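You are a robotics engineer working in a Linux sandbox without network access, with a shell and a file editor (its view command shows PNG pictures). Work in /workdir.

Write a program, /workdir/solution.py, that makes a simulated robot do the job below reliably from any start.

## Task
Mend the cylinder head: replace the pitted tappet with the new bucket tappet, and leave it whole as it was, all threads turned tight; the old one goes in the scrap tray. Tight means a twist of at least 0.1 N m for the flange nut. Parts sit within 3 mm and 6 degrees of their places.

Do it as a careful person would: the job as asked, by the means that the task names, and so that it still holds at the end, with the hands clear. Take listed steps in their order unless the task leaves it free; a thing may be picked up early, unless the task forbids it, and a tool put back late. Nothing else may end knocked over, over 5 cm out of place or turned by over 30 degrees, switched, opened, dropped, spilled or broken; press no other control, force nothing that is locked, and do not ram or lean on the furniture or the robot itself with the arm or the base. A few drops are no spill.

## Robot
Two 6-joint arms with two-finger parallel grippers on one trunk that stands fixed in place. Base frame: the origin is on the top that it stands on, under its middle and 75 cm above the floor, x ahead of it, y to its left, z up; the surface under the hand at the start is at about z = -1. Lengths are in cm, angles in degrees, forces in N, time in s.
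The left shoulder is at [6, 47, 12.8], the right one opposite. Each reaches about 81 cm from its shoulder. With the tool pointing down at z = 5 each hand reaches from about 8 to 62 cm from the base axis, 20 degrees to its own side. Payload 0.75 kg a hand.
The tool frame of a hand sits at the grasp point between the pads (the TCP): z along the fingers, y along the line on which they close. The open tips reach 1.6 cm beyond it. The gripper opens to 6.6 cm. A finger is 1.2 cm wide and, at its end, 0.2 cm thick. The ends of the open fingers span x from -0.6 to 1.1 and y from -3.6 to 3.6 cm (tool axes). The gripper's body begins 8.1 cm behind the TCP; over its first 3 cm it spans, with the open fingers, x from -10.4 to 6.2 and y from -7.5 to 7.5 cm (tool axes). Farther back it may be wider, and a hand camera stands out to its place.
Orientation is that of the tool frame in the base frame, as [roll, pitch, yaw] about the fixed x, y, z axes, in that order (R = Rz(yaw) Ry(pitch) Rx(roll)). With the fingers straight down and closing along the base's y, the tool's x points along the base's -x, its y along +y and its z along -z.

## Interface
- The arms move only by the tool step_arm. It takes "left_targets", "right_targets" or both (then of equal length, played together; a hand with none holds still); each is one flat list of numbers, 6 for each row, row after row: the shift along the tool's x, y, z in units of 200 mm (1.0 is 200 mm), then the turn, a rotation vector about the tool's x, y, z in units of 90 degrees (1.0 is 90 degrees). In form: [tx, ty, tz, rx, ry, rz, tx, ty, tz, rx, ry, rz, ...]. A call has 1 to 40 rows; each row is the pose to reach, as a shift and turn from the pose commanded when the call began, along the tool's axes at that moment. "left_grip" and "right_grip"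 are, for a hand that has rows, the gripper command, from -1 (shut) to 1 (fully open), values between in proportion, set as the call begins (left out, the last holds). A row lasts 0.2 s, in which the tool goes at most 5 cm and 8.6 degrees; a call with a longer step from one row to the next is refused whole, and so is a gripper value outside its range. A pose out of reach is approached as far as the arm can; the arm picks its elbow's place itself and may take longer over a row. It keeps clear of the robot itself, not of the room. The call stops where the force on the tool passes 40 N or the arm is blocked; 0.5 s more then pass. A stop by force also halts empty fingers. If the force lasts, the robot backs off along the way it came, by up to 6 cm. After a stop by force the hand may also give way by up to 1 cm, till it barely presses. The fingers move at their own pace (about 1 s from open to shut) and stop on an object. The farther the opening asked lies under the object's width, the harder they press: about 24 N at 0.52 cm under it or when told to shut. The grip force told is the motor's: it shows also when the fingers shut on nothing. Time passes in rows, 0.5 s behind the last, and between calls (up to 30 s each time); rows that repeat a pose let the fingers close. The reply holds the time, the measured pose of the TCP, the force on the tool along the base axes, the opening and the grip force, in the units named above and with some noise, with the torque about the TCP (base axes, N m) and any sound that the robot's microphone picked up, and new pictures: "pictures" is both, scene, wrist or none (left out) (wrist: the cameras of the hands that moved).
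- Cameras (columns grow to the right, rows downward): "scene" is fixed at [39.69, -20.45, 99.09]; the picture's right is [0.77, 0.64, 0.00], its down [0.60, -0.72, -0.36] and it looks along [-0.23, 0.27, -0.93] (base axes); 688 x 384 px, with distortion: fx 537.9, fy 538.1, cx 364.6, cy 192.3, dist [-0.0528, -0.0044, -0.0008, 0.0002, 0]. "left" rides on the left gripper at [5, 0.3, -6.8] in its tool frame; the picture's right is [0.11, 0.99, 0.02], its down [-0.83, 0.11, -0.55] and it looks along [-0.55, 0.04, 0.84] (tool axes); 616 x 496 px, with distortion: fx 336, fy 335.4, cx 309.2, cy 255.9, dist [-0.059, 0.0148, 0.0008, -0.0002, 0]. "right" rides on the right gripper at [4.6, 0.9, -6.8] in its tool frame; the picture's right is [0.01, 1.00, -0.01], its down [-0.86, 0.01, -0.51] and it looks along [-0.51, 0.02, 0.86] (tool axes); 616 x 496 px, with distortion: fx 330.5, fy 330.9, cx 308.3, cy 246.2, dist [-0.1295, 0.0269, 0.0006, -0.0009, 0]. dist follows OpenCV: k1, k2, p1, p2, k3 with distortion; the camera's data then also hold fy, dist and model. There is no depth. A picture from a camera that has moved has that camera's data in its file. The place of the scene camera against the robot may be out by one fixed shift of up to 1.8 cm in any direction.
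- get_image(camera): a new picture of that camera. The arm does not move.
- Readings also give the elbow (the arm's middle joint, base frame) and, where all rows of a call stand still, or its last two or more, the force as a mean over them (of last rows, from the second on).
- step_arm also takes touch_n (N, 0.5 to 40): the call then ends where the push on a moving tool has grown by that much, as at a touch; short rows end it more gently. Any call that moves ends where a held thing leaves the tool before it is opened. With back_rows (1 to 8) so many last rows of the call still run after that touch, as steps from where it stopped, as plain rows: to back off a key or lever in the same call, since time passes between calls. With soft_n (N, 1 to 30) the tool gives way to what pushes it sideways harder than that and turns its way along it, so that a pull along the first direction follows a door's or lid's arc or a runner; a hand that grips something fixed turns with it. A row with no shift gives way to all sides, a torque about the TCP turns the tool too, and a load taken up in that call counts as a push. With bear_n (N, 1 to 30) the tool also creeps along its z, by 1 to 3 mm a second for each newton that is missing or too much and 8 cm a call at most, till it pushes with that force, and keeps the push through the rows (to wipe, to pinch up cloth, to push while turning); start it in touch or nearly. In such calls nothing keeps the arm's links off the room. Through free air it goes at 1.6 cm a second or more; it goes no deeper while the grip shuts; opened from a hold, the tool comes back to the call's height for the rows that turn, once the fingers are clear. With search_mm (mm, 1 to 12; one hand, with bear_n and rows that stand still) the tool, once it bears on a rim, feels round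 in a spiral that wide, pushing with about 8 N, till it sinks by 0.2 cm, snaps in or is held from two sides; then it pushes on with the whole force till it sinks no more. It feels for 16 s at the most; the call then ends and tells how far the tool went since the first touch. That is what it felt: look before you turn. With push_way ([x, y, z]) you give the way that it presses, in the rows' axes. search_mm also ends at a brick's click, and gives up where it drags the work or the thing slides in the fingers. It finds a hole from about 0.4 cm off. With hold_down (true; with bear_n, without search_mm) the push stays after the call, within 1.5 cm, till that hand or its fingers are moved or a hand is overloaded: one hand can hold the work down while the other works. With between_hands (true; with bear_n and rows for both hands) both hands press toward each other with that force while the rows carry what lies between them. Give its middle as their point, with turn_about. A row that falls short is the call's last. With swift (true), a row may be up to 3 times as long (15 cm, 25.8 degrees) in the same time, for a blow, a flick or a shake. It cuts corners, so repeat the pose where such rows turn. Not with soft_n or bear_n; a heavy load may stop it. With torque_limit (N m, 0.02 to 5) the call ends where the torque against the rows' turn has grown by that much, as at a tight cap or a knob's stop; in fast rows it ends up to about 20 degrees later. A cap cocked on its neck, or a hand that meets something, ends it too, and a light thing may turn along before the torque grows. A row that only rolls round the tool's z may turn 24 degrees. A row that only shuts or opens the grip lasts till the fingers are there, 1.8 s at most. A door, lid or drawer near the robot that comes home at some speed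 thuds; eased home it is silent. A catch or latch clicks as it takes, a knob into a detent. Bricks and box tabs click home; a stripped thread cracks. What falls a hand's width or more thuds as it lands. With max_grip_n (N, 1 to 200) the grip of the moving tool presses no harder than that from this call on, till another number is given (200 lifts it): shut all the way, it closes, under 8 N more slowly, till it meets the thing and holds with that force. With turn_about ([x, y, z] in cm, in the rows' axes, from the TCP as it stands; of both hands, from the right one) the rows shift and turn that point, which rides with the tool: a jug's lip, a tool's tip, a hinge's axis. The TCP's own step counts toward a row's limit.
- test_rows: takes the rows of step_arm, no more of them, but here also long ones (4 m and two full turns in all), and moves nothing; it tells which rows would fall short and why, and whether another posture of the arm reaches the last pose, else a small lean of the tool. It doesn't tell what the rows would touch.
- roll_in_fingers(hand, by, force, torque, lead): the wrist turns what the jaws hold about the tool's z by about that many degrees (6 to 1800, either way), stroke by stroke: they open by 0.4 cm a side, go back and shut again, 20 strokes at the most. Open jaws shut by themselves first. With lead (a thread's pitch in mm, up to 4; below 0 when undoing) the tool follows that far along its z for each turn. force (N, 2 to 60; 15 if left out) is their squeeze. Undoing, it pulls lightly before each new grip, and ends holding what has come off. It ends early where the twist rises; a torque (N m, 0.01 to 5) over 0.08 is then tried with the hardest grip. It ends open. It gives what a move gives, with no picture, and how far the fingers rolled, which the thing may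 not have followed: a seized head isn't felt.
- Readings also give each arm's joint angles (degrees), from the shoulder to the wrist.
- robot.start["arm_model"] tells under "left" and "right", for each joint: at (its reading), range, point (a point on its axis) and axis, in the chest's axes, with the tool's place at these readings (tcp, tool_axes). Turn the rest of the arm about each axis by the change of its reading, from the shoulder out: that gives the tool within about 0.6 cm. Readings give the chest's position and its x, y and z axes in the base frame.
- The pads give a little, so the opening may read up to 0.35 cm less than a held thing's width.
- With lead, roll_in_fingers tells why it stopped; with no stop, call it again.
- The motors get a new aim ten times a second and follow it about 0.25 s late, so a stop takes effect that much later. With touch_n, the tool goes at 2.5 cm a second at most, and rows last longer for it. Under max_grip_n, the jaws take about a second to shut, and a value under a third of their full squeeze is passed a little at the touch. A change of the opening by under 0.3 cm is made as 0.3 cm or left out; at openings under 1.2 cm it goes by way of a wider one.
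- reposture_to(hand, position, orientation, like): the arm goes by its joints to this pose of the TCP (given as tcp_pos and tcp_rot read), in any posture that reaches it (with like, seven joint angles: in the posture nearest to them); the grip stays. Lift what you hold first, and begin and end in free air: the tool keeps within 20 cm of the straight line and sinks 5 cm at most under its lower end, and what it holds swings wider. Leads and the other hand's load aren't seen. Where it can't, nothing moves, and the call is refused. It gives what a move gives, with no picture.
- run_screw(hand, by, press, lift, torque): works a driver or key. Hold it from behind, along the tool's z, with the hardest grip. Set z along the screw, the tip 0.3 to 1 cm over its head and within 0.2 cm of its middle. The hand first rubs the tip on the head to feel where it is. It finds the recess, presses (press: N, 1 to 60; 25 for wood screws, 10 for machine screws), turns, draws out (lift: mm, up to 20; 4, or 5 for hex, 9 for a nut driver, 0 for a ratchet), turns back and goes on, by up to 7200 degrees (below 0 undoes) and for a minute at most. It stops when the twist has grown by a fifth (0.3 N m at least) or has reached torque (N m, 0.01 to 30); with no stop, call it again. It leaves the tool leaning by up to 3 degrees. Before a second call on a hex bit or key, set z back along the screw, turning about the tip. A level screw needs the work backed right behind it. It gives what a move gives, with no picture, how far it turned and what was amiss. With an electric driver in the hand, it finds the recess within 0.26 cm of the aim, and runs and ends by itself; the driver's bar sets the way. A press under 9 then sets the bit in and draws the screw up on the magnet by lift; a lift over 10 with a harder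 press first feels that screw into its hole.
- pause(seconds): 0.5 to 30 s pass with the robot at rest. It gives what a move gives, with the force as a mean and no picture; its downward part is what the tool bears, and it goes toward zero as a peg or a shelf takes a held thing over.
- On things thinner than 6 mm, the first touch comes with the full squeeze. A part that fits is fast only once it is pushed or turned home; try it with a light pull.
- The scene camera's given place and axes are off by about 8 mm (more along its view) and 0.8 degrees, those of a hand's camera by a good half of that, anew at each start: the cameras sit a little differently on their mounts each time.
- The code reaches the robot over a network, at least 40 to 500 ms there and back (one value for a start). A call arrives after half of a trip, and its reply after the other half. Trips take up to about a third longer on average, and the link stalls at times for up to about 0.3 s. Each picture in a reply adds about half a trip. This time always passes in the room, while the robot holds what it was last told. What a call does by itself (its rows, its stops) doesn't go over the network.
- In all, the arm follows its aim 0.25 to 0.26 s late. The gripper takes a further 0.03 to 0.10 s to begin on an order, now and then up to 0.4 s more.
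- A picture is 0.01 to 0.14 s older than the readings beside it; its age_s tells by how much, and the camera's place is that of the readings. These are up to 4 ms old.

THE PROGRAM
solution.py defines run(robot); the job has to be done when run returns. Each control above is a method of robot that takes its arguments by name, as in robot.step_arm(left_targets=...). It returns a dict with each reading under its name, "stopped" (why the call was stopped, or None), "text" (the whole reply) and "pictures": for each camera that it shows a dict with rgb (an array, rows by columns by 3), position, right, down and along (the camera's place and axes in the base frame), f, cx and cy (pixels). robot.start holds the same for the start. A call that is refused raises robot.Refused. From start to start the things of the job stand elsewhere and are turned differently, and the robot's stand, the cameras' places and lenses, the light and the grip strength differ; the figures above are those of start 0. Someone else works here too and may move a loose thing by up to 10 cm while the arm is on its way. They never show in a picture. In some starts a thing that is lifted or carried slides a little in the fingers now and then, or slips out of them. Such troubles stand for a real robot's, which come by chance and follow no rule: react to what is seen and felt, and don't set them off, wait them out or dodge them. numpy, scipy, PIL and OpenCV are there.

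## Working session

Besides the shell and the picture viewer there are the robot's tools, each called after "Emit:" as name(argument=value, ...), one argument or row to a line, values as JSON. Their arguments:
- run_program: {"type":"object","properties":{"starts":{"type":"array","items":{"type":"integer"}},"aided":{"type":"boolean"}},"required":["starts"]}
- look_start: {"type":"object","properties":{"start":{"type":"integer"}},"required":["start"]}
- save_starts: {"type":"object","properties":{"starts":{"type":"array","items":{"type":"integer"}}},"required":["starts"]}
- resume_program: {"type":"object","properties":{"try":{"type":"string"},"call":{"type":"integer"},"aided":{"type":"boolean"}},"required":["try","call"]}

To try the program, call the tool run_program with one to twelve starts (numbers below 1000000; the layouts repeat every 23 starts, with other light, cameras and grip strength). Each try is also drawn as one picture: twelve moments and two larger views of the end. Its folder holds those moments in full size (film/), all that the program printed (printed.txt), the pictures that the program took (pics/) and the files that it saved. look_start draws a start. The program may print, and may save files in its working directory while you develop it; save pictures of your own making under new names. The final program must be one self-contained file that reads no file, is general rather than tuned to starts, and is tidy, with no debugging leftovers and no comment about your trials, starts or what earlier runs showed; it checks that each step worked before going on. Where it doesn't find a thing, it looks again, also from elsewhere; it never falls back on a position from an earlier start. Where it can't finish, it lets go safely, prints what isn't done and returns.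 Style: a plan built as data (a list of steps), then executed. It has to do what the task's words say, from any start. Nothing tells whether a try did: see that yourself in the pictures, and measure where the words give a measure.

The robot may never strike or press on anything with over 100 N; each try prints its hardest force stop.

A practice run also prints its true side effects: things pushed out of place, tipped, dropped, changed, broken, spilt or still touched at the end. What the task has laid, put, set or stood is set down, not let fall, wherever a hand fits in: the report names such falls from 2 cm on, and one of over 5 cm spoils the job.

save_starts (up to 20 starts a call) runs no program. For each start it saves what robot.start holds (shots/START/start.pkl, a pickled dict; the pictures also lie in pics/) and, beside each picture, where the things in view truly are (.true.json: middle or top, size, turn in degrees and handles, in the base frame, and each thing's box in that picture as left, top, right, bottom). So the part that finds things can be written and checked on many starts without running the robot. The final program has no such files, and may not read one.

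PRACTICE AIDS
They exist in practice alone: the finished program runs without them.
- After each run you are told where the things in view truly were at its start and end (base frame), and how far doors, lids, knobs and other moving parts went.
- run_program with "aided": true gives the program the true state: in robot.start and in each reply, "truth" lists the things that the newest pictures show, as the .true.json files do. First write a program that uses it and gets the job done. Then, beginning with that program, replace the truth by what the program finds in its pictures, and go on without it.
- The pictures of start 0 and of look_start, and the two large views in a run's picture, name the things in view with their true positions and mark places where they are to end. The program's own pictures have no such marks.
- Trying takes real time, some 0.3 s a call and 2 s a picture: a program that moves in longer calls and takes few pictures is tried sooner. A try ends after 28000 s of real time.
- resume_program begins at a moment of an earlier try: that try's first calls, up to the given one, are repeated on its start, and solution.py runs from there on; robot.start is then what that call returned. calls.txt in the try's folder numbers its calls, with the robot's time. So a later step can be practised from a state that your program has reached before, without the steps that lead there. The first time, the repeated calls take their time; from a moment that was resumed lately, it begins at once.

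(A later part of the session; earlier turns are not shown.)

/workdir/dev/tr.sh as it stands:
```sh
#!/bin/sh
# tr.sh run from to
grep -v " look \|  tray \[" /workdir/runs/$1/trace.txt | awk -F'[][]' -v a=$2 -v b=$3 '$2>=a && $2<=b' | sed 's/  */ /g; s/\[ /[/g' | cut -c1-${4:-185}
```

```bash
cd /workdir && sh dev/tr.sh 028_start60 284 345 160 | grep -v "route\|press\|candidate"; echo; sh dev/tr.sh 028_start60 493 506 160 | grep -v "route" | head; echo; sh dev/tr.sh 028_start62 351 364 160 | grep -v "route"| head -12;  echo; sh dev/tr.sh 028_start65 90 104 160 | grep -v "route" | head -20
```

```text
[284] TROUBLE the camshaft slipped out of the fingers
[284] STEP take the camshaft off and lay it aside
[285] seated camshaft home [0.76 0.59 1.03] tilt 0.8 ERR [-0.67 -0.18 -0.51] 0 ttilt 130 score 0.38 lodged 0.46
[287] recognise camshaft home [0.96 0.16 -0.73] tilt 122.0 ERR [-0.71 0.08 1.16] -180 ttilt 130 scores [(5, 0.31), (2, 0.4), (123, 0.38), (122, 0.38), (122, 0.3
[288] verdict camshaft home [0.88 0.7 -0.6 ] tilt 124.8 ERR [-0.1 -0.38 1.39] -180 ttilt 130 scores [(3, -93, 0.31), (5, -26, 0.37), (120, -38, 0.35), (132, -36
[294] recognise camshaft home [0.95 0.01 -0.71] tilt 120.4 ERR [-2.5 -2.59 0.38] 4 ttilt 130 scores [(1, 0.34), (1, 0.34), (122, 0.33), (120, 0.41), (123, 0.33)
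[300] TROUBLE the camshaft was not found
[300] STEP take the camshaft off and lay it aside
[301] seated camshaft home [0.77 -0.05 0.88] tilt 1.7 ERR [-0.08 0.04 -0.6 ] 0 ttilt 130 score 0.34 lodged 0.65
[301] fetch camshaft right cost 0.15 yaw 88.14 lean 93.7
[302] sight camshaft home [0.72 0.04 0.49] tilt 129.8 ERR [-0.04 -0.04 -0.01] 177 ttilt 130 score 0.64 moved [0. -0.01 0.04]
[303] sight camshaft home [0.72 0.05 0.51] tilt 130.7 ERR [-0.04 -0.04 -0.01] 177 ttilt 130 score 0.66 moved [0.01 -0. 0.01]
[309] hold camshaft home [0.79 -0.26 0.79] tilt 129.8 ERR [0.04 -0.02 0. ] -180 ttilt 120 score 0.65 slid [0.08 -0.01 -0.03] [1.01 0.49 0.62]
[310] free_place camshaft [44. -49. 1.72] 40.04 tilt 120.0 room 3.46 cost 5.28
[312] hold camshaft at [45.44 -47.62 7.5 ] tilt 119.4 ERR [0.2 0.21 0.22] -170 ttilt 107 score 0.64 slid [0. 0. 0.08] [1.1 8.19 -0.6 ]
[312] free_place camshaft [44. -49. 3.67] 56.66 tilt 120.0 room 3.79 cost 5.04
[313] hold camshaft at [45.48 -47.97 9.18] tilt 118.2 ERR [0.14 0.22 0.24] -167 ttilt 108 score 0.63 slid [0. -0. -0.01] [2.24 0.04 -0.28]
[323] recognise camshaft at [45.04 -48.03 1.73] tilt 111.0 ERR [0.07 0.34 0.09] 178 ttilt 111 scores [(1, 0.5), (1, 0.53), (112, 0.58), (128, 0.53), (111, 0.6),
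[324] verdict camshaft at [45.04 -48.08 1.62] tilt 111.5 ERR [0.33 -0.2 0.04] 178 ttilt 111 scores [(7, 101, 0.52), (6, 149, 0.57), (112, 204, 0.61), (132, 159,
[327] fetch camshaft right cost 0.12 yaw 40.74 lean 69.51
[328] sight camshaft at [45.09 -47.96 1.72] tilt 111.7 ERR [0.12 0.18 0.26] 179 ttilt 111 score 0.74 moved [0.04 0.12 0.11]
[329] sight camshaft at [45.06 -47.97 1.77] tilt 111.5 ERR [0.15 0.22 0.24] 179 ttilt 111 score 0.72 moved [-0.02 -0.01 0.04]
[335] hold camshaft at [44.67 -47.57 1.8 ] tilt 109.3 ERR [0.12 0.14 0.11] 180 ttilt 110 score 0.7 slid [0.03 -0. 0.39] [2.13 -1.1 -0.64]
[336] free_place camshaft [44. -49. 1.8] -139.73 tilt 23.74 room 3.42 cost 0.14
[337] TROUBLE the camshaft slipped out of the fingers
[337] STEP take the camshaft off and lay it aside
[339] recognise camshaft at [43.13 -47.39 1.98] tilt 7.1 ERR [0.22 0.25 0.1 ] 1 ttilt 7 scores [(6, 0.56), (7, 0.58), (115, 0.48), (125, 0.48), (118, 0.46), (12
[340] verdict camshaft at [43.18 -47.47 1.86] tilt 5.9 ERR [0.25 -0.22 0.05] 1 ttilt 7 scores [(6, 194, 0.61), (6, 243, 0.66), (115, 123, 0.55), (127, 97, 0.51)
[342] STEP see that the first nut lies aside
[342] STEP see that the second nut lies aside
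[342] STEP see that the third nut lies aside
[342] STEP see that the fourth nut lies aside
[342] STEP see that the first bearing cap lies aside
[342] STEP see that the second bearing cap lies aside
[342] STEP find the pitted tappet
[344] rust [0.01 0.01 0.34 0.01 0.01 0. ]
[345] rust [0.01 0.01 0.35 0.01 0.01 0.01]
[345] STEP draw the pitted tappet out of its seat
[345] take_out pitted tappet right cost 0.1 yaw 90.2 lean 10.0

[493] TROUBLE the camshaft slipped out of the fingers
[493] STEP take the camshaft off and lay it aside
[494] seated camshaft home [-1.11 -0.19 1.1 ] tilt 3.5 ERR [-1.14 3.58 0.32] 1 ttilt 45 score 0.31 lodged 0.51
[506] TROUBLE the camshaft was not found
[506] STEP take the camshaft off and lay it aside

[351] DROPPING camshaft [3.75 7.38 21.31]
[353] TROUBLE the camshaft slipped out of the fingers
[353] STEP take the camshaft off and lay it aside

[90] DROPPING first nut [-4.12 -2.2 8.45]
[92] TROUBLE the first nut slipped out of the fingers
[92] STEP take the first nut off and lay it aside
[93] seated first nut home [-0. 0.02 -0.1 ] tilt 1.6 ERR [3.33 2.04 -1.1 ] -9 ttilt 0 score 0.29 lodged 0.0
[94] candidate first nut 0.23 [10.35 -9.18 -0.31] 96.0
[94] candidate first nut 0.11 [31.05 7.02 -0.31] 96.0
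[94] candidate first nut 0.09 [6.15 0.42 -0.31] 96.0
[95] recognise first nut at [10.26 -9.01 0.46] tilt 96.0 ERR [0.05 0.06 -0.09] -4 ttilt 95 scores [(0, 0.38), (0, 0.4), (96, 0.42), (96, 0.56), (180, 0.35), (18
[96] verdict first nut at [10.25 -8.99 0.42] tilt 96.0 ERR [0.02 0.1 -0.06] -6 ttilt 95 scores [(0, -10, 0.35), (0, -6, 0.37), (96, -5, 0.37), (96, 30, 0.59), (
[96] fetch first nut right cost 2.37 yaw -171.52 lean 95.91
[97] sight first nut at [8.96 -10.46 0.42] tilt 96.0 ERR [-1.55 1.19 -0.32] -18 ttilt 95 score 0.04 moved [-1.16 -1.47 -0. ]
[97] TROUBLE the first nut is no longer where it was
[97] STEP take the first nut off and lay it aside
[98] seated first nut home [0.01 0.04 -0.01] tilt 1.0 ERR [-3.07 2. 1.69] 11 ttilt 0 score 0.23 lodged 0.0
[99] candidate first nut 0.28 [10.46 -9.32 -0.31] 96.0
[99] candidate first nut 0.11 [17.36 -26.12 -0.31] 96.0
[99] candidate first nut 0.01 [13.16 -19.52 -0.31] 96.0
[100] recognise first nut at [10.22 -9.01 0.46] tilt 96.0 ERR [0.08 0.07 -0.1 ] -6 ttilt 95 scores [(0, 0.46), (0, 0.38), (96, 0.4), (96, 0.62), (180, 0.37), (1
[101] verdict first nut at [10.26 -8.98 0.43] tilt 96.0 ERR [-0. 0.09 -0.06] -6 ttilt 95 scores [(0, 0, 0.4), (0, -6, 0.37), (96, -6, 0.37), (96, 39, 0.63), (18
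[101] fetch first nut right cost 2.36 yaw -172.22 lean 95.91
```

```bash
cd /workdir && wc -l src/* && cat dev/build.sh dev/final.py dev/ed.py
```

```text
   152 src/10_geometry.py
   127 src/20_view.py
   258 src/30_arm.py
   136 src/40_head.py
   288 src/45_shapes.py
   179 src/50_bench.py
   192 src/60_job.py
   428 src/70_hands.py
   371 src/80_steps.py
  2131 total
#!/bin/sh
cd /workdir; cat src/*.py dev/harness.py > dev/lib.py; cat dev/lib.py "$@" > solution.py; python3 -m py_compile solution.py
#!/usr/bin/env python3
"""clean build: src/*.py without trace lines -> final.py (and solution.py with 'go')"""
import glob,re,sys,py_compile,shutil
text=''.join(open(f).read() for f in sorted(glob.glob('/workdir/src/*.py')))
lines=[l for l in text.split('\n') if not re.match(r'\s*trace(_\w+)?\(',l)]
out='\n'.join(lines).rstrip('\n')+'\n'
assert 'trace' not in out
open('/workdir/dev/final_out.py','w').write(out); py_compile.compile('/workdir/dev/final_out.py',doraise=True)
for i,l in enumerate(out.split('\n')):
    if len(l)>120: print('long',i+1,len(l),l.strip()[:60])
if 'go' in sys.argv: shutil.copy('/workdir/dev/final_out.py','/workdir/solution.py')
def sub(f,a,b):
    s=open('/workdir/src/'+f).read(); assert s.count(a)==1,(f,a,s.count(a)); open('/workdir/src/'+f,'w').write(s.replace(a,b))
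def cut(f,a,b,new):
    s=open('/workdir/src/'+f).read(); i=s.index(a); j=s.index(b,i) if b else len(s); open('/workdir/src/'+f,'w').write(s[:i]+new+s[j:])
```

```bash
cd /workdir && cat src/80_steps.py
```

```text
# ---------------------------------------------------------------------------------------------------- the nuts

PITCH, FREE_RISE = 0.125, 0.73
TIGHT = 0.13


class NutTurner:
    """A hand that turns one nut on its stud, stroke by stroke; way is 1 to undo it and -1 to do it up."""
    LONG, SHORT = 120, 60

    def __init__(self, hands, nut, way):
        self.hands, self.nut, self.way = hands, nut, way
        self.arm = hands.nearest_arm(nut.home[:3, 3])
        self.rise = self.top = FREE_RISE * nut.size
        self.yaw = self.stroke_start(hands.head.yaw + 90)

    def stroke_start(self, flats):
        """The tool's yaw on the nut's flats from which a stroke stays clear of the wrist's limit and of the mast."""
        middle = -10 * self.arm.sign - self.way * self.LONG / 2
        return middle + wrap(flats - middle, 60)

    def on_nut(self, above=0.0):
        rise = np.clip(self.rise, 0, self.top)
        return frame(self.nut.home[:3, 3] + (rise + above + TIP - NUT.depth) * UP, down(self.yaw))

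    def gauge(self):
        """See how high the nut sits on its stud and how it is turned."""
        nut, view = self.nut, self.hands.look(self.arm)
        shifts = grid([0], [-0.14, -0.07, 0, 0.07, 0.14], np.arange(-0.1, 1.1, 0.1)).reshape(-1, 3)
        pose = best_match(view, nut.shape, [nut.home @ frame(axes=turn("z", yaw)) for yaw in range(0, 60, 6)],
                          shifts @ turn("z", self.arm.yaw).T)
        pose, score = fit_shape(view, nut.shape, pose, [0.02, 0.1, 0.5, 0.5, 0.5, 10], turn("z", self.arm.yaw))
        trace_part("  gauge", self.hands, view, nut, pose, "score", score)
        if score < Hands.CLEAR_MATCH - 0.05:
            nut.note_miss()
            raise Trouble(f"the {nut.name} is not seen on its stud")
        nut.pose = frame([*nut.home[:2, 3], pose[2, 3]], turn("z", yaw_of(pose)))
        return pose[2, 3] - nut.home[2, 3]

    def engage(self):
        """Bring the open fingers down beside the nut's flats."""
        self.hands.travel(self.arm, self.on_nut(2.0), NUT.opening, True)
        self.rise = float(np.clip(self.gauge(), 0, self.top))
        self.yaw = self.stroke_start(yaw_of(self.nut.pose))
        self.arm.settle(self.on_nut(1.4), 0.12, 0.3)
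        self.arm.move(self.on_nut(), 0.4)

    def check_grip(self):
        if self.arm.opening < 0.7 * NUT.width:
            self.hands.let_go(self.arm, self.nut)
            raise Trouble(f"the fingers came off the {self.nut.name}")

    def stroke(self, firm):
        """Go back to the flats, grip and turn; tells whether the twist ended it.

        A firm stroke is short and slow, with the nut in the middle of the pads, which lies beside the tool's axis.
        """
        arm, degrees = self.arm, self.way * (self.SHORT if firm else self.LONG)
        if abs(self.yaw - arm.yaw) > 3 or arm.opening < 2:
            arm.spin(self.yaw - arm.yaw, grip=NUT.opening)
        goal = shifted(self.on_nut(), -0.25 * firm * down(self.yaw + degrees / 3)[:, 0])
        arm.settle(goal, 0.13 if firm else 0.22, 0.18, 4)
        self.rise += PITCH * degrees / 360
        options = {"torque_limit": TIGHT} if self.way < 0 else {}
        reply = arm.spin(degrees, (self.on_nut() - goal)[2, 3], 6 if firm else 23.9, grip=0, **options)
        trace("  stroke", firm, arm.position - goal[:3, 3], "rise", self.rise, "turned", arm.yaw - self.yaw, "open", arm.opening, "T", arm.reading("torque")[2], (reply["stopped"] or "")[25:60])
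        self.check_grip()
        if reply["stopped"]:
            self.yaw = self.stroke_start(arm.yaw)
        return "torque grew" in (reply["stopped"] or "")

    def comes_off(self):
        """Pull lightly, a little at a time; tells whether the nut follows till it is clear of its stud."""
        arm, held = self.arm, self.arm.pose
        for aim in np.arange(0.45, 2.0, 0.45):
            arm.move(shifted(held, aim * UP), 0.3, pressing=True)
            risen = arm.position[2] - held[2, 3]
            trace("  lift test", aim, risen, self.rise, arm.push)
            self.check_grip()
            if risen > 1.0:
                return True
            if aim - risen > np.interp(-arm.push, [11, 12, 17], [0.9, 0.25, 0]):
                break
        arm.move(held)
        return False

    def undo(self):
        arm, nut = self.arm, self.nut
        self.engage()
        for count in range(30):
            self.stroke(firm=count == 0)
            held = arm.pose
            if self.rise > self.top - 0.06 and self.comes_off():
                nut.pose = arm.pose @ inv(held) @ frame(nut.home[:3, 3] + self.top * UP, turn("z", yaw_of(held)))
                self.hands.note_load(arm, nut)
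                return
        self.hands.let_go(arm, nut)
        raise Trouble(f"the {nut.name} does not come off")

    def start(self):
        """Set the held nut on its stud and turn it, till a pull shows that the thread has taken it."""
        arm, nut = self.arm, self.nut
        for attempt in range(7):
            pose = nut.home @ frame(axes=turn("z", self.yaw - yaw_of(nut.home @ inv(arm.in_hand))))
            self.hands.hover(arm, pose, 0.07)
            self.hands.press(arm, shifted(pose @ inv(arm.in_hand), (self.top + 0.25) * UP), 0.15)
            if norm((nut.pose - pose)[:2, 3]) > 0.11 + 0.03 * attempt:
                continue
            arm.spin(-self.LONG, -PITCH * self.LONG / 360, 12)
            if not self.comes_off():
                arm.load, nut.pose, nut.state = None, nut.home, FITTED
                self.rise -= PITCH * self.LONG / 360
                return
        raise Trouble(f"the {nut.name} does not go onto its thread")

    def do_up(self):
        """Turn the nut until the twist rises; gives the number of strokes that this took."""
        for count in range(1, 45):
            if self.stroke(firm=self.rise < 0.15) and self.rise < 0.4:
                return count
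        self.hands.let_go(self.arm, self.nut)
        raise Trouble(f"the {self.nut.name} does not get tight")

    def wring(self):
        """Go on by a degree or two at a time, till the wrist holds a twist that is well above tight."""
        for _ in range(8):
            self.arm.spin(-1.5)
            trace("  wring", self.arm.yaw, self.arm.reading("torque")[2], self.arm.opening, self.arm.reading("contact_force"))
            self.check_grip()
            if self.arm.reading("torque")[2] > 2 * TIGHT:
                return

    def leave(self):
        self.hands.let_go(self.arm, self.nut)
        if self.gauge() > 0.22:
            raise Trouble(f"the {self.nut.name} is not down on its cap")


# ---------------------------------------------------------------------------------------------------- the repair

NUTS = ["first nut", "second nut", "third nut", "fourth nut"]
CAPS = ["first bearing cap", "second bearing cap"]


class Repair(Hands):
    """The steps of the repair. Each can be tried again from wherever it broke off."""

    def add_part(self, name, kind, *place):
        self.parts[name] = Part(name, kind, self.head.size, frame(self.head.at(*place), self.head.axes))
        return self.parts[name]

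    def survey(self):
        self.views, self.calibration = [], None
        for arm in self.arms:
            self.calibrate(arm)
        self.head = max((Head(self.head.position, self.head.yaw - half, self.head.size) for half in (0, 180)),
                        key=lambda head: self.flange_seen(self.views, frame(head.at(0, 0, AXIS_HEIGHT), head.axes)))
        self.bench = Bench(self.head, self.views)
        for name, place in zip(NUTS, product(BEARINGS, (-STUD_SPAN, STUD_SPAN))):
            self.add_part(name, NUT, *place, NUT_TOP)
        for name, bearing_x in zip(CAPS, BEARINGS):
            self.add_part(name, CAP, bearing_x, 0, CAP_TOP)
        self.add_part("camshaft", SHAFT, 0, 0, AXIS_HEIGHT)
        trace_survey(self)

    def find_spare(self, name):
        if name not in self.parts:
            new = self.add_part(name, TAPPET, 0, 0, TAPPET_TOP)
            new.home, new.state = None, LOST
            any(self.recognise(new, spot) for spot in self.candidates(self.views, new, TAPPET.rests[:1], [15, 0], [35, 48])[:4])
        self.locate(name)

    def locate(self, name):
        part = self.parts[name]
        if not self.find(part):
            raise Trouble(f"the {name} was not found")
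        self.set_right(part)
        return part

    def take_off(self, name):
        """A nut or a cap that has gone missing is left until the camshaft, which may hide it, is out of the way."""
        if self.parts[name].kind is not SHAFT and self.parts["camshaft"].state == FITTED and not self.find(self.parts[name]):
            return
        part = self.locate(name)
        arm = self.nearest_arm(part.home[:3, 3])
        if part.state == FITTED and part.kind is NUT:
            NutTurner(self, part, 1).undo()
        elif part.state in (FITTED, UNSEATED):
            self.take_out(part, arm)
        if part.state == HELD:
            self.park(self.holder(part), arm)

    def spot_pitted(self, name):
        """The pitted tappet is the one with a rusty top."""
        rust, looks = np.zeros(len(SEATS)), 0
        for along in (-4, 4, 0, -8, 8):
            view = self.look_at(self.nearest_arm(self.head.position), self.head.at(along, 0, TAPPET_TOP), 20)
            if view is None:
                continue
            pixels = view.project(self.head.at(np.array([1.15 * circle(16) + [seat, 0, TAPPET_TOP] for seat in SEATS])))
            warmth = view.sample(pixels, np.ascontiguousarray(self.bench.tints(view).real)) * view.shows(pixels)
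            rust, looks = np.maximum(rust, np.percentile(warmth, 60, axis=1)), looks + 1
            trace("  rust", rust)
            if looks > 1 and rust.max() > np.sort(rust)[-2] + 0.12:
                for index, seat in enumerate(SEATS):
                    self.add_part(name if index == rust.argmax() else f"tappet {index}", TAPPET, seat, 0, TAPPET_TOP)
                return
        raise Trouble("no tappet looks pitted")

    def look_for_tray(self, arms):
        """Find the tray where it last was, or around that place; False if these arms see it nowhere."""
        middle = self.head.at(0, 0, -DECK_HEIGHT) if self.bench.tray is None else self.bench.tray
        for point in middle + AROUND:
            view = self.look_at(min(arms, key=lambda arm: norm(arm.base - point)), point, 25)
            seen = view and self.bench.find_tray([view])
            trace("  tray", point, seen)
            if seen is not None:
                self.bench.tray = seen
                return True
        return False

    def tray_pose(self, arm):
        """The pose in which the held part is best stood in the tray; None if that is out of the arm's reach."""
        shifts, turns = np.r_[np.zeros((1, 3)), circle(6)], range(0, 360, 15)
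        poses = np.array([arm.load.laid(self.bench.tray + shift, turn("z", yaw) @ self.landing(arm))
                          for shift in shifts for yaw in turns])
        extra = 0.1 * norm(shifts, axis=1).repeat(len(turns))
        cost, index = self.cheapest(arm, poses @ inv(arm.in_hand), TAPPET.opening, extra)
        trace(" tray_pose", arm.side, self.bench.tray, cost)
        return poses[index] if cost < (2.0 if arm is self.nearest_arm(self.bench.tray) else 0.9) else None

    def draw_out(self, name):
        old = self.parts[name]
        if self.find(old) and old.state in (FITTED, UNSEATED):
            self.take_out(old, self.nearest_arm(old.position if self.bench.tray is None else self.bench.tray))

    def scrap(self, name):
        old = self.parts[name]
        if self.bench.tray is None and not self.look_for_tray([self.holder(old)] if old.state == HELD else self.arms):
            raise Trouble("the scrap tray was not found")
        for _ in range(7):
            if not self.find(old):
                raise Trouble(f"the {name} was not found")
            self.draw_out(name)
            if old.state == LOOSE and self.bench.in_tray(carry(old.pose, old.waist), 5.5):
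                return
            before = self.bench.tray
            arm = self.take_anyhow(old, self.nearest_arm(before))
            if self.tray_pose(arm) is None or not self.look_for_tray([arm]):
                self.park(arm, self.nearest_arm(before))
            elif norm(self.bench.tray - before) < 2 and self.tray_pose(arm) is not None:
                self.check_hold(arm)
                self.set_down(arm, self.tray_pose(arm))
        raise Trouble(f"the {name} did not get into the tray")

    def put_back(self, name, aside=np.zeros(3)):
        part = self.locate(name)
        if part.state == UNSEATED:
            self.take_out(part, self.busy)
        if part.state != FITTED:
            self.seat(self.take_for_fitting(part, self.arms), aside)
        if part.state != FITTED:
            raise Trouble(f"the {name} does not sit in its place")

    def fit_tappet(self, name, old_name):
        home = self.parts[name].home = self.parts[old_name].home
        gap = min((self.head.local(home[:3, 3])[0] - bearing_x for bearing_x in BEARINGS), key=abs)
        self.put_back(name, 0.3 * np.sign(gap) * self.head.axes[:, 0])

    def screw_on(self, name):
        """A nut that is found at the very top of its stud may not be in the thread, and is set on anew."""
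        nut = self.locate(name)
        turner = NutTurner(self, nut, -1)
        if nut.state == FITTED:
            turner.engage()
            if turner.rise > turner.top - 0.15:
                NutTurner(self, nut, 1).undo()
        if nut.state != FITTED:
            self.take_for_fitting(nut, [turner.arm])
            turner.start()
        turner.do_up()
        turner.leave()

    def tighten(self, name):
        """A tight nut resists a fresh grip on its flats from the first stroke on."""
        turner = NutTurner(self, self.locate(name), -1)
        turner.engage()
        turner.rise = 0.0
        strokes = turner.do_up()
        turner.wring()
        turner.leave()
        if strokes > 1:
            raise Trouble(f"the {name} still turns")

    def withdraw(self):
        if self.busy:
            self.travel(self.busy, self.home(self.busy), look=True)

    def break_off(self):
        """Set down what a hand still holds, on a free place or else right where it is, and take the hands clear."""
        for arm in self.arms:
            with suppress(*MISHAPS):
                if arm.load:
                    self.park(arm, arm)
            with suppress(*MISHAPS):
                if arm.load:
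                    arm.move(frame(self.bench.floor(arm.position) + TIP * UP, arm.pose[:3, :3]), 1.0, touch_n=15)
                    self.let_go(arm, arm.load)
        with suppress(*MISHAPS):
            self.withdraw()


@dataclass(frozen=True)
class Step:
    title: str
    action: object
    names: tuple = ()
    blocking: bool = True  # whether the later steps cannot be done without it

    def __str__(self):
        return self.title.format(*self.names)


def for_each(names, title, action, blocking=True):
    return [Step(title, action, (name,), blocking) for name in names]


PLAN = [
    Step("look over the bench", Repair.survey),
    Step("find the {}", Repair.find_spare, ("new tappet",)),
    *for_each(NUTS + CAPS + ["camshaft"], "take the {} off and lay it aside", Repair.take_off),
    *for_each(NUTS + CAPS, "see that the {} lies aside", Repair.take_off, blocking=False),
    Step("find the {}", Repair.spot_pitted, ("pitted tappet",)),
    Step("draw the {} out of its seat", Repair.draw_out, ("pitted tappet",)),
    Step("put the {} in the scrap tray", Repair.scrap, ("pitted tappet",), blocking=False),
    Step("fit the {} in place of the {}", Repair.fit_tappet, ("new tappet", "pitted tappet")),
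    *for_each(["camshaft"] + CAPS, "put the {} back", Repair.put_back),
    *for_each(NUTS, "screw the {} on", Repair.screw_on, blocking=False),
    *for_each(NUTS, "turn the {} tight", Repair.tighten, blocking=False),
    Step("take the hands clear", Repair.withdraw),
]


def perform(repair, step, tries=8):
    """Try a step until it works; gives what went wrong the last time if it never does."""
    mishap = None
    repair.start_afresh()
    for _ in range(tries):
        try:
            trace("STEP", step)
            step.action(repair, *step.names)
            return None
        except MISHAPS as error:
            trace("TROUBLE", error if isinstance(error, Trouble) else "CRASH " + traceback.format_exc())
            mishap = error
    return mishap


def run(robot):
    repair = Repair(robot)
    trace_job(repair)
    undone = []
    for index, step in enumerate(PLAN):
        mishap = perform(repair, step)
        if mishap:
            repair.break_off()
            undone.append(f"{step} ({mishap})")
            if step.blocking:
                undone += map(str, PLAN[index + 1:-1])
                break
    print(f"Not done: {'; '.join(undone)}." if undone else "The head is mended.")
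```

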